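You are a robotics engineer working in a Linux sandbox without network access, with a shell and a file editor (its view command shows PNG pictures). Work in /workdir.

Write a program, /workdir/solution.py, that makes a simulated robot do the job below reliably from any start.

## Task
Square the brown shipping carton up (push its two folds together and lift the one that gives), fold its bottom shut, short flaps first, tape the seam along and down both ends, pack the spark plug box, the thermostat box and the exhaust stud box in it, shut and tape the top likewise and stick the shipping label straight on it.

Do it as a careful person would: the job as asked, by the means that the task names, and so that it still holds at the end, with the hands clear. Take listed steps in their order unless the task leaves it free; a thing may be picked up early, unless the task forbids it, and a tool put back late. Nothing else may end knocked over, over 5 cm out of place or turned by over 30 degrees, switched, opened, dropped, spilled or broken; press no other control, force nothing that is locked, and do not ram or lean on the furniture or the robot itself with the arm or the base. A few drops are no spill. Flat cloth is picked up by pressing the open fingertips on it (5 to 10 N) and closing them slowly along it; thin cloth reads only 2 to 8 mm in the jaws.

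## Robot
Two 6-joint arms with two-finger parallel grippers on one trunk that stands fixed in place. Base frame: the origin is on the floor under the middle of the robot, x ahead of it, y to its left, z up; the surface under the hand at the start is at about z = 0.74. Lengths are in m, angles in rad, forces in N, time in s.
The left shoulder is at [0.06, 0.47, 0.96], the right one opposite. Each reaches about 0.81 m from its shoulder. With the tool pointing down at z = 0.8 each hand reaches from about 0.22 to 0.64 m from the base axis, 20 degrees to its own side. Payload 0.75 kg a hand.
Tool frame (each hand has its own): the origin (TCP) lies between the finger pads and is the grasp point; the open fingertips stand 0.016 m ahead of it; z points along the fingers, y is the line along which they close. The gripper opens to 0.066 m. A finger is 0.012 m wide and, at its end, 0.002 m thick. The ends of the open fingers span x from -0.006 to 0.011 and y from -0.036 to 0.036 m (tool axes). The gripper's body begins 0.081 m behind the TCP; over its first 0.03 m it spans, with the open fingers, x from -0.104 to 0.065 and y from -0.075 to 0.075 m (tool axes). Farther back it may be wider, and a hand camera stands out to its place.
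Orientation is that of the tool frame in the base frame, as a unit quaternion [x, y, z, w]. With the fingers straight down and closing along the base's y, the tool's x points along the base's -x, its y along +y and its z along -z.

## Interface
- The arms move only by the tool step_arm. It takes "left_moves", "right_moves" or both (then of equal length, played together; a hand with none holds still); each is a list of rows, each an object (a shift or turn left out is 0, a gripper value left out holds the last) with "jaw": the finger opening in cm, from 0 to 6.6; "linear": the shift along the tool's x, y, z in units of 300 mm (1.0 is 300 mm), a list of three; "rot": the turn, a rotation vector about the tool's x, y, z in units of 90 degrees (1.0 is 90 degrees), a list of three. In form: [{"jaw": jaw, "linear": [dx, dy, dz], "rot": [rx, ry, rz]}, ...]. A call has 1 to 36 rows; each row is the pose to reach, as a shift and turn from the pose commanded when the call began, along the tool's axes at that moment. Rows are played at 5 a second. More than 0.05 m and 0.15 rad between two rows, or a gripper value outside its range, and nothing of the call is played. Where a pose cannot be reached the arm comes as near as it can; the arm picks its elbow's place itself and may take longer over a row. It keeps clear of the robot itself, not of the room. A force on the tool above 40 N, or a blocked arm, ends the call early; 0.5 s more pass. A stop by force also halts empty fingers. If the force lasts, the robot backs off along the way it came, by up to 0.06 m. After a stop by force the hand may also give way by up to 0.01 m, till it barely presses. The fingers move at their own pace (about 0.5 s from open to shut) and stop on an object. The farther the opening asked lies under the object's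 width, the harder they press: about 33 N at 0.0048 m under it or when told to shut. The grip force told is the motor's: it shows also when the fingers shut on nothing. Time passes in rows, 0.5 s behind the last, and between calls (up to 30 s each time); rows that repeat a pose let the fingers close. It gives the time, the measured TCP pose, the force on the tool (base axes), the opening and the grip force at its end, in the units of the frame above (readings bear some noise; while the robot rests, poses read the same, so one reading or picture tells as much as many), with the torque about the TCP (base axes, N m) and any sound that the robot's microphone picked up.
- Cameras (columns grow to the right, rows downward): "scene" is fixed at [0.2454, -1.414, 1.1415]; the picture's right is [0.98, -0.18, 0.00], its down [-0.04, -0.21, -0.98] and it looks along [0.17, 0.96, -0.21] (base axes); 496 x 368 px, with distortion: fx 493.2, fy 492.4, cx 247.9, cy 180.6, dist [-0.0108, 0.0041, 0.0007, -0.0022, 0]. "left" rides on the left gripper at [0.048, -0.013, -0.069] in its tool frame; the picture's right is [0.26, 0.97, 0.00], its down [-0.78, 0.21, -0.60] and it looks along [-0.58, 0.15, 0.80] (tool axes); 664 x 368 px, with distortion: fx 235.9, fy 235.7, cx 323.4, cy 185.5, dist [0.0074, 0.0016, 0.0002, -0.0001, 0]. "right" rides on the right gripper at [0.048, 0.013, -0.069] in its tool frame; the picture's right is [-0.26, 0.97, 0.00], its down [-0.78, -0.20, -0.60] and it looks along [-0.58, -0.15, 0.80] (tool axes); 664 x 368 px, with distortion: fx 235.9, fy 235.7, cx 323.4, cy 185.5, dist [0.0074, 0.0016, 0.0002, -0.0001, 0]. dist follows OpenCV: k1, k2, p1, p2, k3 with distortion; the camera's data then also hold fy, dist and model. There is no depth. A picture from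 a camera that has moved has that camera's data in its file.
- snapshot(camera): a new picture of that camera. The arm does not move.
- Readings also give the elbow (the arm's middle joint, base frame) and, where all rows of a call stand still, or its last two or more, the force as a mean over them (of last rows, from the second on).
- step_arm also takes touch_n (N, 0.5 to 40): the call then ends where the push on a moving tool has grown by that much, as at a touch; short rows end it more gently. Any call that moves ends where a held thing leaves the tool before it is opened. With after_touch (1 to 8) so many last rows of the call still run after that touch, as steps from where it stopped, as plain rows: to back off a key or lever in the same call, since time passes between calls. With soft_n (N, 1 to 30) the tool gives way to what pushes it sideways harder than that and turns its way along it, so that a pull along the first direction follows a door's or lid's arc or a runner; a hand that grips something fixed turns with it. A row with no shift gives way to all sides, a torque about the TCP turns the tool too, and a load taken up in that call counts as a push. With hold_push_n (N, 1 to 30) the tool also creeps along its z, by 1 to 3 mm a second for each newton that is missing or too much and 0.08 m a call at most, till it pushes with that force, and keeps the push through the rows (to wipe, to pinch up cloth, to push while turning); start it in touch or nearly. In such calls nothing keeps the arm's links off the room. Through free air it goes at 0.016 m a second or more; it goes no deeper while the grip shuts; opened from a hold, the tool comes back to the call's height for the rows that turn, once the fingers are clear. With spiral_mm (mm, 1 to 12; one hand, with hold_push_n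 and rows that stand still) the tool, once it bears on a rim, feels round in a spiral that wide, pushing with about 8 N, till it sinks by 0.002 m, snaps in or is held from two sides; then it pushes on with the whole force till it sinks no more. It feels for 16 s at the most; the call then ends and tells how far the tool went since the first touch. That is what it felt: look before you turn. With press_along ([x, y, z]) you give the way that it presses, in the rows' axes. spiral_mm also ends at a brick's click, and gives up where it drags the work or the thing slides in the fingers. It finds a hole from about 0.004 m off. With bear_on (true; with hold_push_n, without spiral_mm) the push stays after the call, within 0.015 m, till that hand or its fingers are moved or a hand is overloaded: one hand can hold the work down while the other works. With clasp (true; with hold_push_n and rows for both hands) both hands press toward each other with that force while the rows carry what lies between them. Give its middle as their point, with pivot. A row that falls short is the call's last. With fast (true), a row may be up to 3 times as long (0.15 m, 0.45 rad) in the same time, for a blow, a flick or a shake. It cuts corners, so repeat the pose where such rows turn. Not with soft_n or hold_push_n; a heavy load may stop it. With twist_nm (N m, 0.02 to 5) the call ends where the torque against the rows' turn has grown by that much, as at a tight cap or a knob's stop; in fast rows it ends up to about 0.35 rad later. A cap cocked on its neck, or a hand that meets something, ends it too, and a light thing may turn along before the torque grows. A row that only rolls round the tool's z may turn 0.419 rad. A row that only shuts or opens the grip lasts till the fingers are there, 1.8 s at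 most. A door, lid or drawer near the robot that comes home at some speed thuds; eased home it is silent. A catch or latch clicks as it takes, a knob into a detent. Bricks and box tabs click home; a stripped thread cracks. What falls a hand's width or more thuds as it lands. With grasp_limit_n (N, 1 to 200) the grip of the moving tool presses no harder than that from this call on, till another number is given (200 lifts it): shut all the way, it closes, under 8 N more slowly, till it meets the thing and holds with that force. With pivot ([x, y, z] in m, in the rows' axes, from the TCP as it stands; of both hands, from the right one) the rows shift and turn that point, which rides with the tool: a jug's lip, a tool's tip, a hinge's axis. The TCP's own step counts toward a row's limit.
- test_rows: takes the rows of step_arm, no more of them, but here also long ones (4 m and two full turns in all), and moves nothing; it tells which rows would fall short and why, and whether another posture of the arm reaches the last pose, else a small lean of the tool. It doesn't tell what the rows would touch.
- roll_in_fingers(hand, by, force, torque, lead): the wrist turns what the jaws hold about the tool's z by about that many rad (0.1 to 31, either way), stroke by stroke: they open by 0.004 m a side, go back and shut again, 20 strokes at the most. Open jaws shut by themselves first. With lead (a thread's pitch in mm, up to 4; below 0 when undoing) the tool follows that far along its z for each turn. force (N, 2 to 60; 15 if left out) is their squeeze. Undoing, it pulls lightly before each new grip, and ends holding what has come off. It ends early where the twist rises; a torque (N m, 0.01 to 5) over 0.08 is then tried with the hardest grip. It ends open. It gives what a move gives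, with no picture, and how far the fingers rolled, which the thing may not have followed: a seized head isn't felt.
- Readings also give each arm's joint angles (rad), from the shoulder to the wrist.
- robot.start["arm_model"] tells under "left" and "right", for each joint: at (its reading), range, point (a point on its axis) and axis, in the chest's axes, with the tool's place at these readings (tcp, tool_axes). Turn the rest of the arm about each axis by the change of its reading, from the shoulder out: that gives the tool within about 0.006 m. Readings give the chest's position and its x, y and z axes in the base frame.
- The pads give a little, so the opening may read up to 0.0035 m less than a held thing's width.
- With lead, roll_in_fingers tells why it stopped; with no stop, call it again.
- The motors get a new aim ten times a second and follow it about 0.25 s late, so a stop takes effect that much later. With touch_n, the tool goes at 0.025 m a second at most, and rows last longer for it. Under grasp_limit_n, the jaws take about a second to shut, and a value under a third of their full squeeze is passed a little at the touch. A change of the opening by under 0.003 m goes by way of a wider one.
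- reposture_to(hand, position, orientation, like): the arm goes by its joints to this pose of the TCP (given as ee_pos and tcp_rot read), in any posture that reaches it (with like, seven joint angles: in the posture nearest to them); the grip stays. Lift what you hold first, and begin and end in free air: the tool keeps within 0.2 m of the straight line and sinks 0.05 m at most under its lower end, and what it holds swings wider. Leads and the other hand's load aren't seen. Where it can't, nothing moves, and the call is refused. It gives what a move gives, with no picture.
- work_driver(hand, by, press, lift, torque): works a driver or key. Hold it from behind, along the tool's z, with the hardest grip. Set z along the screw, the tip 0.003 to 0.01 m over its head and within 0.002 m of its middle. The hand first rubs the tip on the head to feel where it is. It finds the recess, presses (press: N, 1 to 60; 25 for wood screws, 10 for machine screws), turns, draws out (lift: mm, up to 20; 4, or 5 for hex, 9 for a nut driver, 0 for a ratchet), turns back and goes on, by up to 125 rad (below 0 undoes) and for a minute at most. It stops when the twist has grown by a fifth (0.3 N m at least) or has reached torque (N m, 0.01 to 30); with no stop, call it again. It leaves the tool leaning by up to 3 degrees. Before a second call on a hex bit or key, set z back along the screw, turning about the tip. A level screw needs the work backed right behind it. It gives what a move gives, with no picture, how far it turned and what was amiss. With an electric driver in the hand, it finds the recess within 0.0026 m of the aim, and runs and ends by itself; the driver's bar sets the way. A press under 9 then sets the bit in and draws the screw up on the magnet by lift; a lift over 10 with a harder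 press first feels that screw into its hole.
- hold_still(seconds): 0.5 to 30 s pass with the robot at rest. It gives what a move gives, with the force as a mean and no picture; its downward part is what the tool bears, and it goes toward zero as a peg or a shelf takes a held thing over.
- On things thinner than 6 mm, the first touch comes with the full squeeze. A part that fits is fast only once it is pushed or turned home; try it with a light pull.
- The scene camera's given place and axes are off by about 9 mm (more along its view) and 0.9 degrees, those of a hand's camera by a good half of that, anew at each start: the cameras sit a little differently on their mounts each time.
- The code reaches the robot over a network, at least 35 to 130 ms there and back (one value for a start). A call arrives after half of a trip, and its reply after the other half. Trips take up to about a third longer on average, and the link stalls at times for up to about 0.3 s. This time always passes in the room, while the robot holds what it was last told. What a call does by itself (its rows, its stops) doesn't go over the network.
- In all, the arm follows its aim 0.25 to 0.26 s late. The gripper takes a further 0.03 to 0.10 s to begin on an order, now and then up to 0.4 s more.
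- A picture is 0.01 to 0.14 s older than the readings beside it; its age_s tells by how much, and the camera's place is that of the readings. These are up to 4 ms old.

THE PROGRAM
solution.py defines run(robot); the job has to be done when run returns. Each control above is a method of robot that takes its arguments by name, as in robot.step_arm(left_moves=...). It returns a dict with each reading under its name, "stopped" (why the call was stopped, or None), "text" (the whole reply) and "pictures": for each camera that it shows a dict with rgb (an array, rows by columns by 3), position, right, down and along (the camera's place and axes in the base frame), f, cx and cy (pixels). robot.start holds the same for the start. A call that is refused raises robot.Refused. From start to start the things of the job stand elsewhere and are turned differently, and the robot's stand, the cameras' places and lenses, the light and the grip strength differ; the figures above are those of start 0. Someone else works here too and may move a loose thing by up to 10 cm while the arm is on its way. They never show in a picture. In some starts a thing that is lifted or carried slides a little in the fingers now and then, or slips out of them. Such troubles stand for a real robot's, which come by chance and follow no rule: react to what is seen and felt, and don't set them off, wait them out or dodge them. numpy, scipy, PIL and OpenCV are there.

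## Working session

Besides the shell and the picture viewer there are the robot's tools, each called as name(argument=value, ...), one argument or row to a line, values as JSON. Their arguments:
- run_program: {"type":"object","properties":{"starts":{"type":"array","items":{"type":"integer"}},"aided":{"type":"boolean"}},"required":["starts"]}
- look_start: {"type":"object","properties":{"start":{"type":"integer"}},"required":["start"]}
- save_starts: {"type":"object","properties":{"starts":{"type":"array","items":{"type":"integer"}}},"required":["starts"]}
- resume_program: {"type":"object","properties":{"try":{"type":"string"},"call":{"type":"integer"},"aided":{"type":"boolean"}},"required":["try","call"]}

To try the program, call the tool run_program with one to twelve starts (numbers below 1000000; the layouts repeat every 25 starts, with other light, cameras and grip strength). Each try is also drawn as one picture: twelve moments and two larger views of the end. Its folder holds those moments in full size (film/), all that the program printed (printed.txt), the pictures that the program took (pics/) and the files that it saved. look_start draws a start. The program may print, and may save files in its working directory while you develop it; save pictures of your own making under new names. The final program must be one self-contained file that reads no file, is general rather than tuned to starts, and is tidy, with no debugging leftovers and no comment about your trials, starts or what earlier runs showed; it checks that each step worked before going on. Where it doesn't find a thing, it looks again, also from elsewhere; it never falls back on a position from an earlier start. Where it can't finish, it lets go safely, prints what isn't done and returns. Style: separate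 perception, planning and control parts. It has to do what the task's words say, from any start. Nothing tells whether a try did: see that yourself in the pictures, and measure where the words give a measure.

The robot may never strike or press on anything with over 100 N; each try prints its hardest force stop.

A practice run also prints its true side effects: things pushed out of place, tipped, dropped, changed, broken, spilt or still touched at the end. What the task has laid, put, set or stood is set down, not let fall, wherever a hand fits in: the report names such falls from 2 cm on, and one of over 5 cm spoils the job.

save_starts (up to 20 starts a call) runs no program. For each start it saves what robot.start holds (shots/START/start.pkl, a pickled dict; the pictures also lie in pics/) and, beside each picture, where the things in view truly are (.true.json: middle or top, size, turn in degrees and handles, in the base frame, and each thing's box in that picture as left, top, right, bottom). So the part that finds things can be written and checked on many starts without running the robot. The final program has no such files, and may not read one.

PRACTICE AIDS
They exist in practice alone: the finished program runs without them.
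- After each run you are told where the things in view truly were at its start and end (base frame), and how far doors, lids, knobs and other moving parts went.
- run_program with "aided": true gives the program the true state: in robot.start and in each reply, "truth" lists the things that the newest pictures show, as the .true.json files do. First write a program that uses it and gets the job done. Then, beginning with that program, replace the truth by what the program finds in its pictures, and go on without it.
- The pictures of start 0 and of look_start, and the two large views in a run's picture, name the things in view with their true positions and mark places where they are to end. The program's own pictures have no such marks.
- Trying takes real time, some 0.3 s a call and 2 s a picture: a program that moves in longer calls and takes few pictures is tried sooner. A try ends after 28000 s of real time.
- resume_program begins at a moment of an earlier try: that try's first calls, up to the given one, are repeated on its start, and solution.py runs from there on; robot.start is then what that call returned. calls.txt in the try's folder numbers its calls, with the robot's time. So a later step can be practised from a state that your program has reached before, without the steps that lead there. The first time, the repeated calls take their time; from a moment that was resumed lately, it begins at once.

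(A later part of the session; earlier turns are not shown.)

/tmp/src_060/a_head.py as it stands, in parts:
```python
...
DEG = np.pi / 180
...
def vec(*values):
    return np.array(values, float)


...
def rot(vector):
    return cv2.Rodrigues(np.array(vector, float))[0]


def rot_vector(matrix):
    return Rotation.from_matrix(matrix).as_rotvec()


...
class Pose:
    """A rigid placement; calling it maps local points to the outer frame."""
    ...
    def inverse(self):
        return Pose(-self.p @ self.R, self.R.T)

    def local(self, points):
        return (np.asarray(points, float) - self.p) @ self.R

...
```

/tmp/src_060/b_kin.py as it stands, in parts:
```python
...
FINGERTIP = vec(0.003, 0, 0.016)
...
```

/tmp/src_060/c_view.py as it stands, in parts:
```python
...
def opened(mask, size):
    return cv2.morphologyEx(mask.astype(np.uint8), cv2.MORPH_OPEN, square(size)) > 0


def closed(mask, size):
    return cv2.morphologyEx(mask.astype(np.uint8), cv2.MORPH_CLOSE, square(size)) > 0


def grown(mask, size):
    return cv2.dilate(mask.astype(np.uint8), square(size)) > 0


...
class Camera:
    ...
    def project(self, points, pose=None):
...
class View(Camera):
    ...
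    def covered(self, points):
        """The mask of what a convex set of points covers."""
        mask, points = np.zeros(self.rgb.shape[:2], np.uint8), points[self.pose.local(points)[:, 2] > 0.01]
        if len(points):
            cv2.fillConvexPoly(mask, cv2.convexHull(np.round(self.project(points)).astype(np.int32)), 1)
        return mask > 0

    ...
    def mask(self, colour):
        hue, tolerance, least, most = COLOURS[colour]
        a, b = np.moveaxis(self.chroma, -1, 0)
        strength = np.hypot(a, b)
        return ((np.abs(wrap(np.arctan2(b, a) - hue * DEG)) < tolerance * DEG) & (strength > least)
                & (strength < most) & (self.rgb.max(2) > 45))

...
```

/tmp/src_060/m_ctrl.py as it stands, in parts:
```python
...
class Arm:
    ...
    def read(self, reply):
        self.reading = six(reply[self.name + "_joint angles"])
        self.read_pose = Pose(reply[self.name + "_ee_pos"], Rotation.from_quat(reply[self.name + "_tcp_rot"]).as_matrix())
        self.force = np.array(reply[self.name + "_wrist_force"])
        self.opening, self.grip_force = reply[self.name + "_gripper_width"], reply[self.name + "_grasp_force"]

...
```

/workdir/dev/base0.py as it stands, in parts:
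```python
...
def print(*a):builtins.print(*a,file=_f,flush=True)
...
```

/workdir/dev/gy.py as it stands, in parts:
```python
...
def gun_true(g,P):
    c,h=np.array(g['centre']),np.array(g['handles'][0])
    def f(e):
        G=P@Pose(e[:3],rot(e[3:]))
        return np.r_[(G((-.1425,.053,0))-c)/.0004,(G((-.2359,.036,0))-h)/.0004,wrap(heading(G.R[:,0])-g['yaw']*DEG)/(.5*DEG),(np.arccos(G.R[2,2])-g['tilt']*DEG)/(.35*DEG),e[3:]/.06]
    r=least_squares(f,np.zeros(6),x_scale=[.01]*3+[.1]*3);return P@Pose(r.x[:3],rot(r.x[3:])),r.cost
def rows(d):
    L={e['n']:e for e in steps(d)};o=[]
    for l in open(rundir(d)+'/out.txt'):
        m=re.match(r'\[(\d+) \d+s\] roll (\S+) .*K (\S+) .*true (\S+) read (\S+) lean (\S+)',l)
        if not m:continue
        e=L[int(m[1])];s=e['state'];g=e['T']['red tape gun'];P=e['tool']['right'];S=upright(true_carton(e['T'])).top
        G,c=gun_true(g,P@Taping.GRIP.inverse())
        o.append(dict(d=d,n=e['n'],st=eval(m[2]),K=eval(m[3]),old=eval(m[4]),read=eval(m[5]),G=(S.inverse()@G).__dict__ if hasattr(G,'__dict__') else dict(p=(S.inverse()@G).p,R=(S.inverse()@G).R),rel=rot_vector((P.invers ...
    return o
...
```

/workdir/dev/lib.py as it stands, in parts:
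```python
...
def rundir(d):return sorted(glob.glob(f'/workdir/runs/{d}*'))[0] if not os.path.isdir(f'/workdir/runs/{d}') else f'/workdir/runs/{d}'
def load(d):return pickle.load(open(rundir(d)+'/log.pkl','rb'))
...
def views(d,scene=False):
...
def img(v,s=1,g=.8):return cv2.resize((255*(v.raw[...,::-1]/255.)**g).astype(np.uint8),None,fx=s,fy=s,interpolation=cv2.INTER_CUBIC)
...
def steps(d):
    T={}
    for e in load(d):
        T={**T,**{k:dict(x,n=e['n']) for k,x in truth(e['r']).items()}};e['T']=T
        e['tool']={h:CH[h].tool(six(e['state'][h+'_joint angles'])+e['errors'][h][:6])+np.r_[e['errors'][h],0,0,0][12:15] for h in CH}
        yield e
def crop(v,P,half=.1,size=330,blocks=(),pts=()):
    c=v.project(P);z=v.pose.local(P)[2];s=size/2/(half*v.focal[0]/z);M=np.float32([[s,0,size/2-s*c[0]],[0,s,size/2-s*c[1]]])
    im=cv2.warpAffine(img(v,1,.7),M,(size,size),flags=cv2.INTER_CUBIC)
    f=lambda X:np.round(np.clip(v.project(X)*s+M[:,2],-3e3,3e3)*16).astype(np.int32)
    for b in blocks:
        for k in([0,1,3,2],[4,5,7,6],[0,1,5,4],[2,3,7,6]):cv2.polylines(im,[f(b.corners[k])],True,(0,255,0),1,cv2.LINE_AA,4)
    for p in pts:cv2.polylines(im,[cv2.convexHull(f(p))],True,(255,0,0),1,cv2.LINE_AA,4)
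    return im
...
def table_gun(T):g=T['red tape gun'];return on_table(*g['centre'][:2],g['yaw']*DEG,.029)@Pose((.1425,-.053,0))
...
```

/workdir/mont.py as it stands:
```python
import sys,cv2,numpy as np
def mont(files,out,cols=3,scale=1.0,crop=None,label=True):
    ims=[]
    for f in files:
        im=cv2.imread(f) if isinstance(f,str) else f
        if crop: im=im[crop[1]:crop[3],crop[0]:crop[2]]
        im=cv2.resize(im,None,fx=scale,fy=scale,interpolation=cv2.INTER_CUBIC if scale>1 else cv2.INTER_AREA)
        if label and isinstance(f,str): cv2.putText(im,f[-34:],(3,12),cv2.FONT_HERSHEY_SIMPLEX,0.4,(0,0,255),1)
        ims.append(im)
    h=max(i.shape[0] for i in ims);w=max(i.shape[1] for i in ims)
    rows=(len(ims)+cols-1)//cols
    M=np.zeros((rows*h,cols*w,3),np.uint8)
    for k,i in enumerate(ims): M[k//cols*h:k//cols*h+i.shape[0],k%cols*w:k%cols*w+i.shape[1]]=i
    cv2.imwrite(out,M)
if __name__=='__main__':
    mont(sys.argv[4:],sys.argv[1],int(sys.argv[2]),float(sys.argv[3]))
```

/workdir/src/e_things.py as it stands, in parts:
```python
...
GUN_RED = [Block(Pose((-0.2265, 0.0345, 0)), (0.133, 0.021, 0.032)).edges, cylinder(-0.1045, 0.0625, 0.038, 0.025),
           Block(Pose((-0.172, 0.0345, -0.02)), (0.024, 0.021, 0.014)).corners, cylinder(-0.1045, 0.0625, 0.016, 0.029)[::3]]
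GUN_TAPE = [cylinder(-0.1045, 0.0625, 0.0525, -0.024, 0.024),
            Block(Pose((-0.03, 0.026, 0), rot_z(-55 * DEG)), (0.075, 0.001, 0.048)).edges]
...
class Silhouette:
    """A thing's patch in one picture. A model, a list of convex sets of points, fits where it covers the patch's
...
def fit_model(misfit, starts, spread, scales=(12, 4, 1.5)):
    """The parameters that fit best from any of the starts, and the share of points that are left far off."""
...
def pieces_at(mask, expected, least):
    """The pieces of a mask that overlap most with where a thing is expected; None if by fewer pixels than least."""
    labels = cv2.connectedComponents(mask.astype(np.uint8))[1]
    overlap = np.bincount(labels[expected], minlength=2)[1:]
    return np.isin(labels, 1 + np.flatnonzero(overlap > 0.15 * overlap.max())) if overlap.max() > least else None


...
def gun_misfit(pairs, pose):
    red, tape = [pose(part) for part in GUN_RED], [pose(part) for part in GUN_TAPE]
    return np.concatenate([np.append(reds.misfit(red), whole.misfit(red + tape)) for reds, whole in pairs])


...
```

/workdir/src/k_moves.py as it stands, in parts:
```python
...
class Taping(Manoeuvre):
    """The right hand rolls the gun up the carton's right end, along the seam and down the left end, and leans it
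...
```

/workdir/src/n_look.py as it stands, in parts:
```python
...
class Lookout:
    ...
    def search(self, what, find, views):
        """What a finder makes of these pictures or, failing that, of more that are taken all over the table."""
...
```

View /workdir/v/a.png

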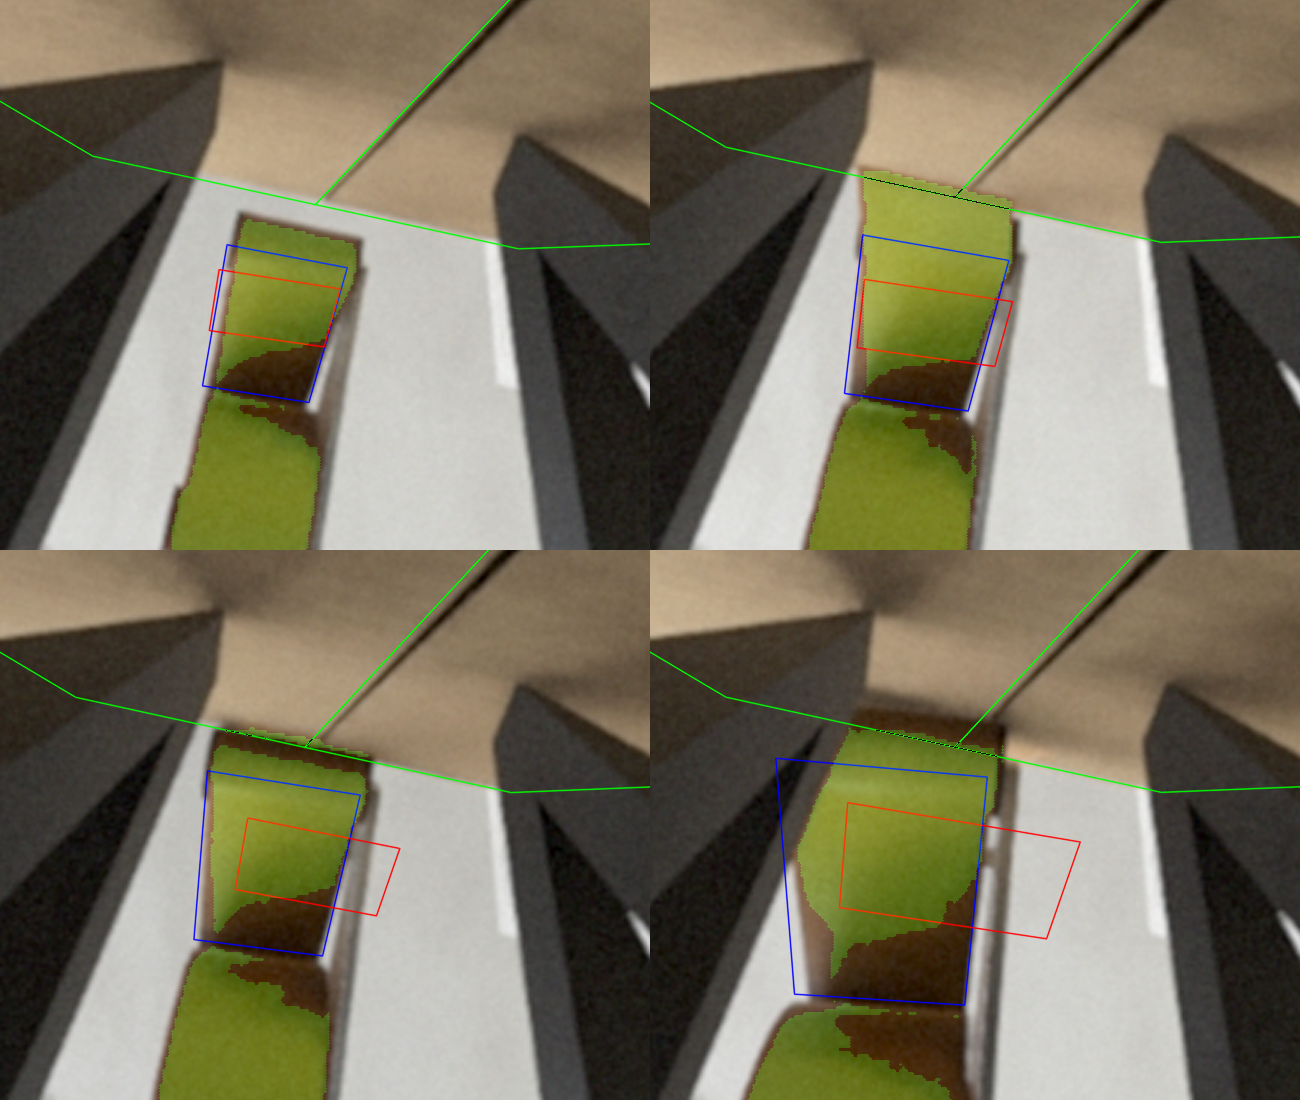

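```bash
cd /workdir; for d in 056_start25 056_start27 059_start27 060_start29 060_start30 061_start27; do echo == $d; grep -E "roll (102,21|90,16|87,-2|10,-4|-45,-4|-104,-4)|held gun" runs/$d/out.txt | python3 -c "
import sys,re
o=''
for l in sys.stdin:
    if 'held' in l: print(o);o=l.split('gun')[1].strip().replace('true ','').replace('seen ','');continue
    m=re.search(r'roll (\S+) .*true (\S+) read (\S+) lean (\S+) F (\S+)',l);st,t,r,le,F=[eval(x) for x in m.groups()]
    o+=' |%d: dx%d z%d/%d l%d F%d,%d'%(st[0],t[0]-r[0],t[2],r[2],le[0]-st[2],F[0],F[2])
print(o)
" | head -6 | cut -c1-230; done
```

```text
== 056_start25

-2,-3,-3 -3,0,-5 |102: dx0 z18/20 l-1 F3,-13 |10: dx0 z8/9 l1 F7,3 |-45: dx1 z9/8 l1 F8,3
-1,-3,-3 -1,0,-7 |102: dx-3 z22/21 l0 F2,-13 |10: dx-2 z8/7 l2 F7,2 |-45: dx-4 z8/8 l0 F8,5
== 056_start27

11,-1,-5 6,0,-9
6,-4,-12 2,0,-16 |102: dx-5 z14/19 l0 F4,-13 |10: dx-3 z8/8 l3 F8,2 |-45: dx-2 z9/9 l3 F10,3
0,-3,-11 -2,0,-17 |102: dx-8 z16/21 l0 F5,-12 |10: dx-10 z8/8 l1 F8,2 |-45: dx-8 z8/9 l2 F9,1
2,-5,-11 0,0,-17 |102: dx-8 z17/20 l-1 F5,-11 |10: dx-5 z8/8 l2 F8,1 |-45: dx-7 z9/8 l1 F9,3
8,-4,-15 8,0,-20 |102: dx-3 z18/20 l1 F4,-12 |10: dx-4 z8/8 l3 F9,1 |-45: dx-5 z9/8 l2 F4,7
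== 059_start27

5,-6,-7 3,0,-14 |102: dx3 z16/20 l1 F5,-12 |90: dx2 z9/13 l1 F0,3 |87: dx3 z9/12 l2 F-4,18 |10: dx5 z9/7 l4 F8,-2 |-45: dx5 z9/8 l4 F9,-1 |-104: dx8 z10/8 l5 F10,-1
== 060_start29

0,1,-4 -1,0,-7 |102: dx-1 z19/21 l0 F2,-8 |90: dx-2 z11/13 l-1 F2,1 |87: dx-2 z8/9 l0 F-4,15 |10: dx-1 z9/9 l1 F8,0 |-45: dx0 z9/8 l1 F9,2 |-104: dx0 z9/8 l1 F11,3
2,-1,-10 1,0,-16 |102: dx1 z17/20 l0 F5,-12 |90: dx0 z11/13 l-1 F2,2 |87: dx-1 z8/9 l0 F-3,17 |10: dx-1 z9/8 l0 F8,1 |-45: dx-1 z9/8 l0 F10,1 |-104: dx2 z9/8 l0 F11,2
0,1,-11 -1,0,-16 |102: dx3 z20/22 l1 F3,-12 |90: dx5 z14/16 l0 F1,2 |87: dx1 z8/11 l1 F-3,14 |10: dx2 z9/8 l1 F6,2 |-45: dx2 z9/8 l1 F10,-1 |-104: dx2 z9/8 l1 F12,-1
0,0,-11 0,0,-15 |102: dx4 z20/19 l2 F2,-10 |90: dx5 z14/15 l0 F3,1 |87: dx4 z8/8 l1 F-4,13 |10: dx3 z8/8 l1 F8,-1 |-45: dx2 z9/8 l0 F9,0 |-104: dx2 z9/7 l0 F10,-1
6,0,-7 6,0,-13 |102: dx2 z19/20 l0 F4,-11 |90: dx2 z10/12 l-1 F1,1 |87: dx0 z8/9 l-1 F-6,16 |10: dx1 z9/8 l0 F7,-1 |-45: dx2 z9/8 l0 F8,2 |-104: dx2 z9/8 l0 F11,1
== 060_start30

7,-2,-14 5,0,-15 |102: dx5 z19/21 l2 F3,-6 |90: dx3 z13/16 l1 F3,1 |87: dx0 z8/10 l2 F-6,14 |10: dx2 z8/9 l3 F7,2 |-45: dx1 z9/10 l2 F7,2 |-104: dx1 z9/9 l2 F9,3
10,-2,-12 9,0,-11 |102: dx6 z19/21 l2 F3,-10 |90: dx6 z12/13 l1 F2,2 |87: dx4 z8/10 l2 F-4,15 |10: dx2 z8/8 l2 F6,2 |-45: dx3 z9/8 l3 F9,2 |-104: dx4 z9/9 l2 F10,3
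5,-1,-11 5,0,-12 |102: dx7 z18/18 l2 F3,-10 |90: dx9 z12/13 l2 F2,0 |87: dx6 z9/9 l3 F-4,15 |10: dx5 z8/8 l3 F8,3 |-45: dx8 z8/9 l4 F8,5 |-104: dx8 z8/9 l3 F8,4
4,-3,-11 4,0,-11 |102: dx6 z16/17 l1 F3,-7 |90: dx7 z13/14 l1 F2,0 |87: dx5 z8/10 l2 F-3,15 |10: dx3 z8/8 l3 F7,4 |-45: dx4 z9/9 l2 F7,4 |-104: dx6 z9/9 l2 F8,7
6,-1,-18 5,0,-19 |102: dx9 z21/22 l4 F1,-5 |90: dx12 z17/18 l4 F3,2 |87: dx9 z9/10 l4 F-4,10 |10: dx10 z9/7 l6 F4,3 |-45: dx9 z8/8 l5 F8,6 |-104: dx11 z8/8 l4 F8,4
== 061_start27

7,-4,-4 4,0,-9 |102: dx4 z13/19 l0 F4,-10 |90: dx6 z9/16 l1 F2,3 |87: dx7 z9/15 l2 F-5,19 |10: dx20 z9/4 l8 F8,-3 |-45: dx24 z9/4 l9 F9,-2 |-104: dx21 z9/4 l8 F11,-2
```

```bash
cd /workdir; export OMP_NUM_THREADS=1; cat > dev/gg.py <<'EOF'
exec(open('/workdir/dev/lib.py').read())
import re
ims=[]
for d in sys.argv[1:]:
    V=[v for v in views(d) if v.chain.name=='right'];L={e['n']:e for e in steps(d)}
    held=[(int(re.match(r'\[(\d+)',l)[1]),l.split('gun')[1].strip()) for l in open(rundir(d)+'/out.txt') if 'held gun' in l]
    for n,l in held[:5]:
        v=[v for v in V if v.n<n][-1];G=table_gun(v.T)
        e=next(L[k] for k in range(v.n,n) if L[k]['state']['right_gripper_width']<.03)
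        sil=[Silhouette(v,pieces_at(opened(closed(m,3),3),grown(v.covered(G(p)),15),400),v.pale_mask) for m,p in((v.mask('red'),GUN_RED[0]),(v.mask('tape'),GUN_TAPE[0]))]
        f=lambda x:G@Pose((-.172,.035,0))@Pose(x[:3],rot(x[3:]))@Pose((.172,-.035,0))
        x,off=fit_model(lambda x:gun_misfit([sil],f(x)),[np.zeros(6)],vec(.01,.01,.01,.005,.005,.05))
        tip=e['tool']['right'](FINGERTIP);tip0=L[e['n']-1]['tool']['right'](FINGERTIP)
        print(d,v.n,l,'| app-true',(x[:3]*1e3).round(),'off %.2f'%off,'tips in true',(G.local(tip0)*1e3).round(),'in apparent',(f(x).local(tip0)*1e3).round(),(f(x).local(tip)*1e3).round(),'w',e['state']['right_gripper_width'])
        if len(ims)<4 and n==held[0][0]:
            im=img(v,1,.7)
            for p in GUN_RED+GUN_TAPE:cv2.polylines(im,[cv2.convexHull(v.project(f(x)(p)).round().astype(np.int32))],True,(0,255,0))
            ims.append(im)
cv2.imwrite('/workdir/v/a.png',np.vstack([np.hstack(ims[i:i+2]) for i in range(0,len(ims)-1,2)]))
EOF
python3 dev/gg.py 061 059 056_start27 056_start25 060_start29 060_start30
```

```text
061 176 true 7,-4,-4 seen 4,0,-9 | app-true [-17.   2.   6.] off 0.03 tips in true [-172.   34.  -21.] in apparent [-155.   32.  -27.] [-156.   32.  -28.] w 0.022
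059 176 true 5,-6,-7 seen 3,0,-14 | app-true [-16.   2.   6.] off 0.03 tips in true [-172.   34.  -20.] in apparent [-155.   33.  -26.] [-156.   32.  -27.] w 0.022
056_start27 177 true 11,-1,-5 seen 6,0,-9 | app-true [-17.   2.   6.] off 0.03 tips in true [-177.   35.  -23.] in apparent [-160.   34.  -29.] [-161.   30.  -29.] w 0.022
056_start27 245 true 6,-4,-12 seen 2,0,-16 | app-true [-17.   2.   6.] off 0.03 tips in true [-174.   31.  -20.] in apparent [-157.   30.  -27.] [-156.   34.  -26.] w 0.0257
056_start27 319 true 0,-3,-11 seen -2,0,-17 | app-true [-16.   2.   6.] off 0.03 tips in true [-171.   34.  -20.] in apparent [-156.   33.  -26.] [-155.   34.  -26.] w 0.022
056_start27 398 true 2,-5,-11 seen 0,0,-17 | app-true [-16.   2.   6.] off 0.03 tips in true [-171.   32.  -20.] in apparent [-155.   31.  -26.] [-155.   33.  -26.] w 0.022
056_start27 477 true 8,-4,-15 seen 8,0,-20 | app-true [-15.   1.   6.] off 0.03 tips in true [-174.   32.  -22.] in apparent [-159.   31.  -28.] [-159.   35.  -29.] w 0.022
056_start25 208 true -2,-3,-3 seen -3,0,-5 | app-true [-17.   4.   6.] off 0.02 tips in true [-172.   34.  -22.] in apparent [-154.   30.  -27.] [-154.   30.  -27.] w 0.0218
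056_start25 440 true -1,-3,-3 seen -1,0,-7 | app-true [-17.   4.   5.] off 0.02 tips in true [-172.   37.  -22.] in apparent [-155.   33.  -28.] [-156.   30.  -27.] w 0.0218
060_start29 234 true 0,1,-4 seen -1,0,-7 | app-true [-19.   7.   6.] off 0.03 tips in true [-172.   36.  -21.] in apparent [-153.   30.  -27.] [-154.   31.  -28.] w 0.022
060_start29 301 true 2,-1,-10 seen 1,0,-16 | app-true [-19.   7.   6.] off 0.02 tips in true [-173.   37.  -21.] in apparent [-154.   31.  -27.] [-155.   31.  -27.] w 0.022
060_start29 382 true 0,1,-11 seen -1,0,-16 | app-true [-16.   6.   6.] off 0.03 tips in true [-172.   37.  -21.] in apparent [-156.   31.  -26.] [-157.   32.  -26.] w 0.022
060_start29 451 true 0,0,-11 seen 0,0,-15 | app-true [-16.   6.   5.] off 0.02 tips in true [-173.   38.  -21.] in apparent [-157.   32.  -26.] [-157.   32.  -26.] w 0.0218
060_start29 532 true 6,0,-7 seen 6,0,-13 | app-true [-18.   6.   6.] off 0.03 tips in true [-173.   36.  -21.] in apparent [-155.   31.  -26.] [-156.   31.  -27.] w 0.0218
060_start30 180 true 7,-2,-14 seen 5,0,-15 | app-true [-20.   3.   7.] off 0.03 tips in true [-173.   33.  -22.] in apparent [-152.   29.  -29.] [-152.   30.  -29.] w 0.0219
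060_start30 281 true 10,-2,-12 seen 9,0,-11 | app-true [-19.   4.   7.] off 0.03 tips in true [-174.   35.  -22.] in apparent [-155.   31.  -29.] [-156.   29.  -28.] w 0.0219
060_start30 361 true 5,-1,-11 seen 5,0,-12 | app-true [-20.   4.   7.] off 0.02 tips in true [-173.   33.  -22.] in apparent [-153.   30.  -29.] [-153.   31.  -29.] w 0.0219
060_start30 435 true 4,-3,-11 seen 4,0,-11 | app-true [-19.   4.   8.] off 0.03 tips in true [-171.   34.  -22.] in apparent [-152.   31.  -29.] [-152.   31.  -29.] w 0.0219
060_start30 646 true 6,-1,-18 seen 5,0,-19 | app-true [-19.   5.   8.] off 0.03 tips in true [-171.   35.  -22.] in apparent [-151.   30.  -29.] [-150.   33.  -29.] w 0.0219
```

View /workdir/v/a.png

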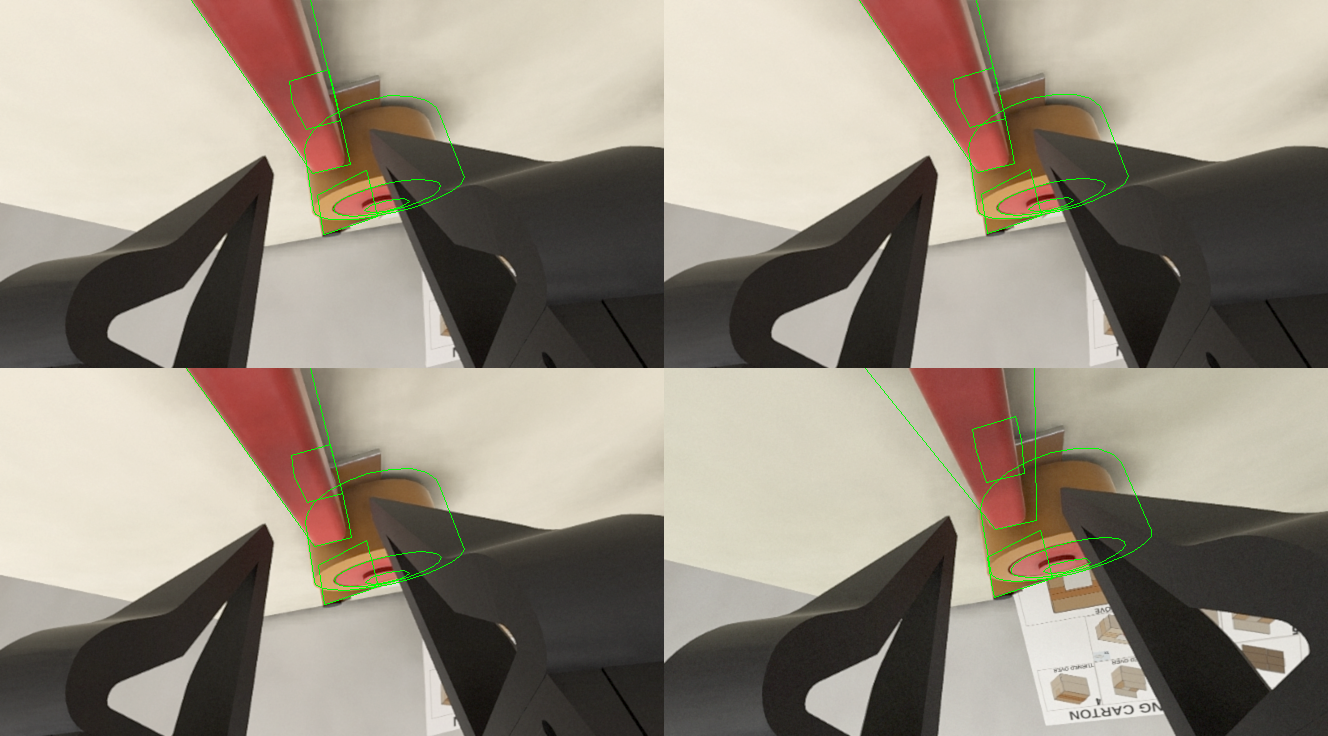

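```bash
cd /workdir; export OMP_NUM_THREADS=1; cat > /tmp/a.py <<'EOF'
exec(open('/workdir/dev/lib.py').read())
import re
ims=[]
for d,ks in (('061',[0]),('059',[0]),('056_start27',[0,2]),('060_start29',[1]),('060_start30',[1])):
    V={v.n:v for v in views(d)};L={e['n']:e for e in steps(d)}
    held=[int(re.match(r'\[(\d+)',l)[1]) for l in open(rundir(d)+'/out.txt') if 'held gun' in l]
    for k in ks:
        n=held[k];im=crop(V[n],L[n]['tool']['right'].p,.06,420);cv2.putText(im,d+' %d'%k,(2,14),0,.5,(0,255,0));ims.append(im)
cv2.imwrite('/workdir/v/a.png',np.vstack([np.hstack(ims[i:i+3]) for i in (0,3)]))
EOF
python3 /tmp/a.py; python3 - <<'EOF'
import pickle,numpy as np
np.set_printoptions(precision=2,suppress=True,linewidth=200)
for r in pickle.load(open('/tmp/gy_061_start27.pkl','rb')): print(r['n'],r['st'],'rel',r['rel'].round(1),'w',r['w'],'g',r['g'],'T',r['T'],'c %.1f'%r['c'])
EOF
```

```text
201 (999, 0, 0, 0) rel [ 0.8  1.8 -0.1] w 22.0 g 21.1 T [0.16 0.41 0.07] c 0.3
204 (112, -57, 13, -5) rel [-3.4  2.  -3.6] w 22.5 g 21.0 T [-0.3   0.1  -0.52] c 1.4
205 (112, -57, 13, -16) rel [ -2.8   0.4 -11.4] w 24.5 g 21.4 T [-0.25  0.47 -0.55] c 7.1
206 (112, -57, 13, -20) rel [ -2.   -0.5 -14.2] w 25.3 g 21.1 T [-0.47  0.56 -1.08] c 9.4
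207 (112, -3, 15, -20) rel [ -2.   -1.1 -15.6] w 25.5 g 21.3 T [-0.28  0.67 -0.88] c 13.2
208 (114, 14, 17, -20) rel [-0.7  0.9 -0. ] w 22.0 g 20.7 T [0.29 0.34 0.08] c 0.3
209 (102, 21, 18, 0) rel [-0.3  0.9 -0.3] w 22.0 g 21.0 T [0.28 0.22 0.3 ] c 0.9
210 (999, 0, 0, 0) rel [-0.3  0.9 -0.3] w 22.0 g 21.0 T [0.28 0.22 0.3 ] c 0.9
211 (90, 16, 18, 0) rel [-0.1  1.  -0.8] w 22.0 g 21.3 T [0.26 0.37 0.15] c 0.3
212 (87, -2, 17, 0) rel [-0.  -2.7 -1.6] w 22.0 g 21.0 T [-0.16 -0.31 -0.02] c 1.1
213 (999, 0, 0, 0) rel [ 0.2 -2.6 -1.4] w 22.0 g 21.0 T [-0.16 -0.31 -0.02] c 0.5
214 (10, -4, 15, 0) rel [ 0.8 -3.5 -7.6] w 22.2 g 21.0 T [ 0.21  0.28 -0.29] c 3.8
215 (999, 0, 0, 0) rel [ 0.2 -3.6 -7.7] w 22.2 g 21.0 T [ 0.21  0.28 -0.29] c 3.4
222 (999, 0, 0, 0) rel [-0.  -3.9 -7.6] w 22.2 g 21.0 T [ 0.02  0.18 -0.17] c 3.8
223 (-45, -4, 13, 0) rel [ 0.5 -4.6 -8.4] w 22.2 g 21.0 T [ 0.23  0.15 -0.28] c 4.3
224 (-104, -4, 13, 0) rel [ 0.7 -5.1 -7.8] w 22.2 g 21.1 T [ 0.21  0.06 -0.35] c 5.0
225 (-112, 14, 20, 0) rel [-0.4  0.1 -1.8] w 22.0 g 21.4 T [0.45 0.23 0.22] c 0.7
226 (-128, 18, 48, 0) rel [-0.4  0.6 -1.4] w 22.0 g 20.7 T [0.58 0.25 0.29] c 0.1
227 (-135, 8, 55, 0) rel [-0.9  0.3 -1.8] w 22.0 g 20.6 T [0.54 0.29 0.29] c 0.4
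228 (999, 0, 0, 0) rel [-0.9  0.3 -1.8] w 22.0 g 20.6 T [0.54 0.29 0.29] c 0.4
229 (-127, -9, 59, 0) rel [-1.2  0.4 -1. ] w 22.0 g 20.8 T [ 0.25 -0.39  0.47] c 0.9
230 (-110, -9, 62, 0) rel [-0.3 -0.2  6.5] w 22.0 g 20.8 T [0.52 0.13 0.34] c 2.4
231 (-110, -9, 62, 5) rel [-0.7 -1.1 10.4] w 23.0 g 21.1 T [0.72 0.53 0.63] c 4.8
232 (-110, -9, 62, 14) rel [ 0.  -2.4 17. ] w 25.5 g 21.0 T [ 0.4  -0.14  0.96] c 12.8
233 (-110, -29, 62, 14) rel [ 0.1 -2.8 17.8] w 25.7 g 21.0 T [ 0.51 -0.16  0.79] c 14.7
234 (-110, -34, 62, 14) rel [-0.1 -2.4 17.5] w 25.7 g 20.9 T [ 0.51 -0.35  0.81] c 13.9
235 (-110, -48, 55, 14) rel [ 0.7 -2.6 17. ] w 25.7 g 21.5 T [0.15 0.15 0.67] c 12.9
236 (-110, -54, 39, 14) rel [ 1.1 -2.7 16.9] w 26.0 g 21.5 T [-0.06  0.16  0.46] c 12.8
237 (-160, -50, 42, 0) rel [-1.5 -0.2 12.4] w 23.2 g 20.3 T [0.3  0.47 0.14] c 7.4
```

View /workdir/v/a.png

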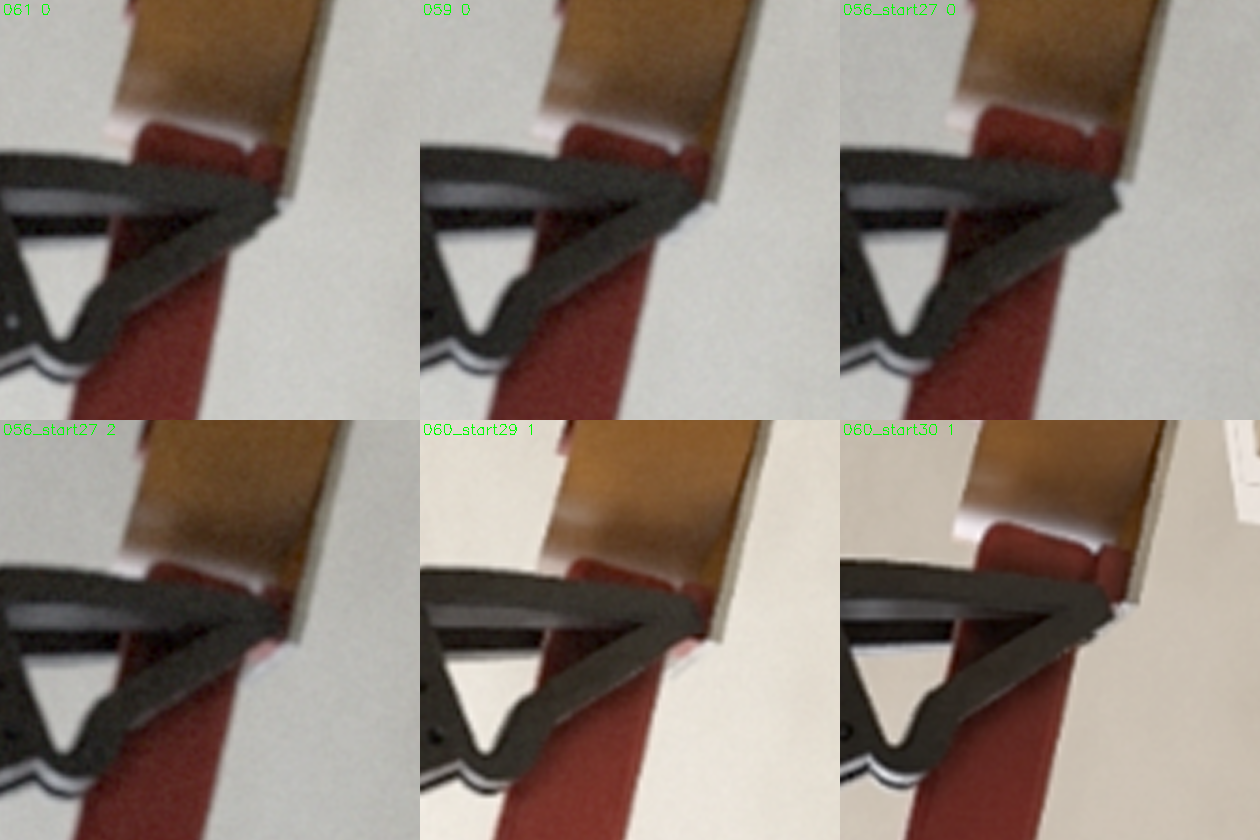

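```bash
cd /workdir; export OMP_NUM_THREADS=1; sed -i "s/w=s\['right_gripper_width'\]\*1e3/tip=G.local(P(FINGERTIP))*1e3,w=s['right_gripper_width']*1e3/" dev/gy.py; (python3 dev/gy.py 055_start26 055_start28 056_start25 056_start27 059_start27 061_start27 &  python3 dev/gy.py 060_start29 060_start30; wait); cat > dev/gy4.py <<'EOF'
import pickle,glob,numpy as np,sys
print('tip x,z [pitch twist w] at: start low, start up, air 102, top begin, x=10, x=-100, air, far')
for f in sorted(sum([glob.glob('/tmp/gy_%s*'%a) for a in sys.argv[1:]],[])):
    R=pickle.load(open(f,'rb'));S=[];last=0
    for r in R:
        if r['n']>last+15:S.append([])
        S[-1].append(r);last=r['n']
    for s in S[:7]:
        pick=[[r for r in s if 200>r['st'][0]>100 and r['st'][1]<-40][:1],[r for r in s if r['st'][0]==102][:1],[r for r in s if r['st'][0]==10],[r for r in s if r['st'][0]<-132 and r['st'][2]>50][:1],[r for r in s if r['st'][2]>61][:1],[r for r in s if r['st'][2]>61][-1:]]
        print(f[8:11],f[-6:-4],round(R[0]['g']),*['|%4d %3d [%2d %3d %.1f]'%(*p[0]['tip'][[0,2]].round(),*p[0]['rel'][1:].round(),p[0]['w']) if p else '|'+' '*22 for p in pick])
EOF
python3 dev/gy4.py 05 06
```

```text
tip x,z [pitch twist w] at: start low, start up, air 102, top begin, x=10, x=-100, air, far
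055 26 33 |-178 -23 [ 1  -2 22.0] |-177 -23 [ 2   0 22.0] |-179 -24 [-2  -2 22.0] |-177 -25 [-7  -9 23.4] |-178 -25 [-7  -8 23.4] |-179 -26 [-5   2 22.0]
055 26 33 |-173 -22 [ 0  -1 22.0] |-174 -22 [ 2   0 22.0] |-175 -23 [-1   0 22.0] |-174 -24 [-2   1 22.0] |-174 -23 [-2   5 23.0] |-173 -23 [-3   6 23.0]
055 26 33 |-173 -22 [ 0  -1 22.0] |-173 -23 [ 0  -1 22.0] |-173 -23 [-1   0 22.0] |-174 -24 [-1   0 22.0] |-172 -23 [-3   4 22.7] |-173 -24 [-3   4 22.7]
055 28 30 |-176 -23 [ 0   0 21.9] |-175 -23 [ 1   1 21.9] |-176 -23 [-1   0 21.9] |-175 -25 [-2   0 21.9] |-175 -25 [-3   4 22.8] |-175 -25 [-3   5 22.8]
055 28 30 |-176 -23 [ 0   0 21.9] |-174 -23 [ 1   1 21.9] |-176 -23 [-1   0 21.9] |-175 -24 [ 1   0 21.9] |-175 -25 [-2   5 22.8] |-174 -25 [-3   6 23.1]
056 25 28 |-173 -21 [ 0  -2 22.4] |-173 -20 [ 0   0 21.8] |-173 -21 [-1   0 21.8] |-171 -23 [ 1   1 21.8] |-170 -22 [ 0   6 23.2] |-172 -22 [ 0   6 23.2]
056 25 28 |-172 -22 [ 0  -1 22.0] |-173 -21 [ 0   1 21.8] |-172 -21 [ 0   0 21.8] |-171 -23 [-1   0 21.8] |-172 -23 [-3   5 22.8] |-172 -24 [-3   5 22.8]
056 27 21 |-184 -28 [ 3  -6 22.5] |                       |                       |                       |                       |                      
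056 27 21 |-180 -23 [ 4  -3 23.0] |-180 -23 [ 6   1 22.0] |-182 -24 [ 3  -2 22.0] |-181 -27 [ 3   2 22.2] |-181 -26 [ 2   6 23.0] |-181 -26 [ 2   6 23.0]
056 27 21 |-175 -23 [ 4  -2 23.0] |-176 -23 [ 4   0 22.0] |-176 -24 [ 1   0 22.0] |-175 -27 [ 1   2 22.2] |-175 -25 [ 1   3 22.5] |-176 -26 [ 1   4 22.7]
056 27 21 |-176 -23 [ 4  -3 22.7] |-177 -23 [ 4   0 22.0] |-178 -24 [ 1   0 22.0] |-177 -26 [ 1   2 22.2] |-176 -26 [ 1   4 22.7] |-176 -26 [ 0   4 22.7]
056 27 21 |-181 -23 [ 4  -4 23.0] |-183 -22 [ 6  -1 22.0] |-183 -23 [ 3  -1 22.0] |-183 -26 [ 4   3 22.5] |-182 -25 [ 3   5 22.7] |-183 -25 [ 2   5 23.0]
059 27 22 |-179 -25 [ 3  -3 23.0] |-182 -26 [ 3  -2 22.0] |-181 -27 [-1  -3 22.0] |-181 -29 [ 3   0 22.0] |-183 -29 [ 1   6 22.5] |-184 -30 [ 0  16 25.5]
060 29 22 |-173 -23 [ 1  -3 22.7] |-173 -23 [ 2  -1 21.8] |-174 -23 [-1   0 21.8] |-173 -26 [ 0   0 21.8] |-174 -26 [-1   3 22.7] |-172 -25 [-2  12 25.1]
060 29 22 |-174 -22 [ 4  -3 22.9] |-176 -22 [ 4  -1 21.8] |-174 -23 [ 2  -1 21.8] |-175 -26 [ 2   0 21.8] |-174 -26 [ 2   0 21.8] |-174 -25 [-2  -3 22.5]
060 29 22 |-173 -23 [ 4  -3 23.0] |-174 -22 [ 5  -1 21.8] |-174 -23 [ 3   0 21.8] |-175 -26 [ 3   0 21.8] |-174 -25 [ 2   2 22.4] |-174 -25 [-4  -3 22.4]
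060 29 22 |-173 -23 [ 4  -4 22.9] |-173 -22 [ 6  -1 22.0] |-174 -23 [ 3  -1 22.0] |-173 -26 [ 4   0 21.8] |-173 -25 [ 3   1 22.1] |-174 -25 [-4  -3 22.7]
060 29 22 |-178 -23 [ 2  -3 23.0] |-180 -25 [ 2  -1 21.8] |-180 -25 [ 0  -1 21.8] |-180 -27 [ 1  -1 21.8] |-180 -27 [ 1   3 22.4] |-182 -28 [-1  13 24.6]
060 29 22 |-169 -23 [ 1  -3 22.6] |-170 -22 [ 4   1 22.0] |-170 -23 [ 1   0 21.8] |-170 -26 [ 0  -1 21.8] |-169 -25 [ 0   1 21.8] |-171 -25 [-4  -4 22.7]
060 29 22 |-175 -22 [ 4  -4 22.7] |-178 -24 [ 3  -1 21.8] |-177 -24 [ 1   0 21.8] |-177 -26 [ 3   0 21.8] |-176 -26 [ 2   2 22.1] |-179 -27 [ 0  15 25.2]
060 30 24 |-178 -20 [ 6  -2 22.8] |-180 -21 [ 5  -1 21.9] |-181 -20 [ 2  -1 21.9] |-179 -20 [ 2   0 21.9] |-179 -20 [ 1   1 21.9] |-182 -20 [-27   0 21.9]
060 30 24 |-184 -21 [ 3  -3 22.8] |-185 -21 [ 4  -2 21.9] |-185 -22 [ 1  -1 21.9] |-185 -21 [ 1  -1 21.9] |-184 -21 [ 1   0 21.9] |-184 -21 [-3  -2 22.2]
060 30 24 |-178 -22 [ 3  -3 22.4] |-177 -21 [ 5  -2 22.2] |-179 -22 [ 3  -2 22.1] |-177 -21 [ 4  -2 22.0] |-177 -21 [ 2   0 21.9] |-176 -21 [-3  -2 22.1]
060 30 24 |-176 -21 [ 4  -2 22.4] |-178 -22 [ 4  -2 22.0] |-179 -22 [ 2  -2 21.9] |-179 -22 [ 3  -1 21.9] |-179 -21 [ 1   5 22.6] |-180 -23 [ 0  11 23.9]
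060 30 24 |-180 -20 [ 5  -4 22.6] |-179 -19 [10  -2 22.3] |-180 -19 [ 6  -4 22.4] |-180 -19 [ 5  -2 22.0] |-180 -19 [ 4   0 22.0] |-182 -14 [ 3  -4 22.6]
060 30 24 |-181 -20 [ 6  -4 22.7] |-182 -19 [11  -3 22.6] |-181 -20 [ 7  -3 22.6] |-182 -19 [ 6  -2 22.1] |-182 -18 [ 5   0 22.0] |-182 -18 [-1  -4 22.6]
060 30 24 |-174 -22 [ 2  -3 22.6] |-175 -21 [ 3  -1 21.9] |-175 -22 [ 1  -1 21.9] |-175 -20 [ 2   0 21.9] |-175 -20 [ 1   4 22.8] |-175 -20 [ 0   8 24.2]
061 27 21 |-183 -27 [ 2  -4 22.5] |-185 -29 [ 1   0 22.0] |-185 -30 [-3  -8 22.2] |-184 -32 [ 0  -2 22.0] |-186 -33 [ 0   6 22.0] |-187 -34 [-2  18 25.7]
```

```bash
cd /workdir; export OMP_NUM_THREADS=1; cat > dev/gs.py <<'EOF'
exec(open('/workdir/dev/gy.py').read().split("def rows")[0])
for d in sys.argv[1:]:
    held=0;o='';cnt=0
    for e in steps(d):
        s=e['state'];g=e['T'].get('red tape gun');P=e['tool']['right']
        h=.02<s['right_gripper_width']<.028 and s['right_grasp_force']>10
        held=held+1 if h else 0
        if held==1:t0=s['time_s'];cnt+=1
        if 0<held<14 and e['kind']!='snapshot' and g['n']==e['n'] and 'right_moves' in e['args']:
            if held>1 and np.linalg.norm(P.p-last)<.01:continue
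            G,c=gun_true(g,P@Taping.GRIP.inverse());t=G.local(P(FINGERTIP))*1e3;last=P.p
            o+=' |%ds dip%d tilt%d: %d %d p%d'%(s['time_s']-t0,np.arcsin(-G.R[2,0])/DEG,g['tilt'],t[0],t[2],round(rot_vector((P.inverse()@G@Taping.GRIP).R)[1]/DEG))
        if not h and o:
            if cnt<7:print(d[:3],d[-2:],o)
            o=''
EOF
python3 dev/gs.py 061_start27 059_start27 056_start27 060_start30 060_start29 055_start26 | cut -c1-250
```

```text
061 27  |0s dip0 tilt0: -178 -22 p0 |2s dip2 tilt3: -179 -22 p1 |10s dip77 tilt95: -180 -24 p2 |15s dip69 tilt91: -180 -25 p2
061 27  |0s dip0 tilt0: -170 -19 p1 |3s dip3 tilt4: -171 -19 p3 |4s dip3 tilt4: -171 -19 p3 |6s dip4 tilt5: -170 -18 p4 |12s dip0 tilt0: -171 -20 p0
061 27  |0s dip0 tilt0: -180 -23 p0 |2s dip1 tilt2: -180 -22 p1 |10s dip78 tilt99: -182 -20 p5
059 27  |0s dip0 tilt0: -175 -20 p1 |2s dip3 tilt3: -176 -20 p3 |10s dip77 tilt97: -178 -23 p3 |15s dip67 tilt91: -177 -24 p3 |17s dip68 tilt93: -177 -23 p3
056 27  |0s dip0 tilt0: -181 -23 p0 |2s dip2 tilt3: -182 -23 p2 |10s dip78 tilt96: -183 -25 p2 |15s dip66 tilt91: -182 -27 p2 |21s dip66 tilt92: -183 -27 p2
056 27  |0s dip0 tilt0: -174 -19 p0 |2s dip4 tilt4: -174 -19 p3 |10s dip78 tilt98: -179 -22 p3 |15s dip67 tilt92: -179 -22 p4 |16s dip67 tilt93: -179 -22 p4
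056 27  |0s dip0 tilt0: -172 -19 p1 |2s dip3 tilt4: -172 -20 p3 |10s dip78 tilt98: -174 -22 p3 |14s dip67 tilt92: -173 -23 p4 |17s dip68 tilt93: -172 -23 p4
056 27  |0s dip0 tilt0: -174 -19 p0 |2s dip3 tilt4: -173 -19 p3 |10s dip77 tilt99: -175 -22 p3 |14s dip67 tilt93: -175 -23 p4 |17s dip68 tilt93: -174 -22 p4
056 27  |0s dip0 tilt0: -180 -23 p0 |2s dip4 tilt4: -180 -18 p4 |10s dip77 tilt99: -181 -21 p4 |14s dip68 tilt92: -180 -22 p4 |16s dip68 tilt93: -180 -22 p4
060 30  |0s dip0 tilt0: -175 -21 p0 |2s dip1 tilt2: -175 -19 p1 |10s dip73 tilt95: -178 -21 p4 |13s dip67 tilt92: -177 -20 p4
060 30  |0s dip0 tilt0: -173 -21 p0 |2s dip4 tilt4: -172 -20 p3 |10s dip79 tilt94: -174 -22 p3 |15s dip66 tilt92: -174 -21 p3 |19s dip67 tilt93: -182 -21 p3
060 30  |0s dip0 tilt0: -175 -22 p0 |2s dip1 tilt2: -174 -19 p1 |10s dip79 tilt94: -177 -22 p3 |15s dip67 tilt92: -176 -20 p3 |16s dip68 tilt93: -176 -21 p3
060 30  |0s dip0 tilt0: -173 -21 p0 |3s dip4 tilt4: -172 -19 p4 |10s dip76 tilt95: -175 -21 p3 |15s dip67 tilt92: -175 -21 p3
060 30  |0s dip0 tilt0: -174 -21 p1 |3s dip4 tilt5: -174 -19 p4 |11s dip68 tilt103: -177 -19 p5 |14s dip67 tilt93: -177 -18 p5 |23s dip67 tilt95: -177 -19 p5
060 30  |0s dip0 tilt0: -173 -20 p0 |2s dip4 tilt4: -174 -18 p3 |11s dip67 tilt103: -176 -19 p5 |14s dip67 tilt93: -178 -18 p5 |18s dip67 tilt95: -179 -18 p5
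060 29  |0s dip0 tilt0: -172 -21 p0 |2s dip1 tilt1: -172 -20 p0 |10s dip80 tilt93: -171 -20 p0 |15s dip68 tilt91: -170 -22 p1
060 29  |0s dip0 tilt0: -174 -21 p0 |2s dip3 tilt4: -174 -21 p3 |10s dip77 tilt96: -174 -19 p3 |15s dip68 tilt93: -172 -22 p4
060 29  |0s dip0 tilt0: -172 -20 p0 |2s dip4 tilt5: -173 -20 p3 |11s dip77 tilt98: -173 -20 p3 |15s dip67 tilt94: -171 -22 p4
060 29  |0s dip0 tilt0: -172 -20 p0 |2s dip4 tilt4: -172 -20 p3 |10s dip78 tilt98: -173 -20 p3 |15s dip66 tilt93: -172 -22 p4
060 29  |0s dip0 tilt0: -177 -20 p0 |2s dip3 tilt3: -177 -20 p2 |10s dip79 tilt97: -177 -20 p2 |15s dip68 tilt92: -176 -22 p2
060 29  |0s dip0 tilt0: -169 -20 p0 |2s dip1 tilt1: -169 -19 p0 |10s dip81 tilt96: -170 -20 p0 |15s dip66 tilt90: -168 -22 p0 |21s dip67 tilt91: -169 -21 p0
055 26  |0s dip0 tilt0: -177 -22 p0 |2s dip1 tilt1: -177 -22 p0 |10s dip79 tilt94: -177 -22 p0 |15s dip68 tilt91: -177 -23 p0 |27s dip73 tilt90: -176 -23 p0
055 26  |0s dip0 tilt0: -173 -21 p0 |2s dip0 tilt0: -174 -21 p-1 |10s dip80 tilt93: -173 -21 p-1 |15s dip68 tilt90: -172 -22 p-1
055 26  |0s dip0 tilt0: -173 -21 p0 |2s dip1 tilt1: -172 -21 p0 |10s dip64 tilt76: -173 -21 p0 |15s dip69 tilt91: -172 -22 p0 |28s dip73 tilt89: -172 -22 p0
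```

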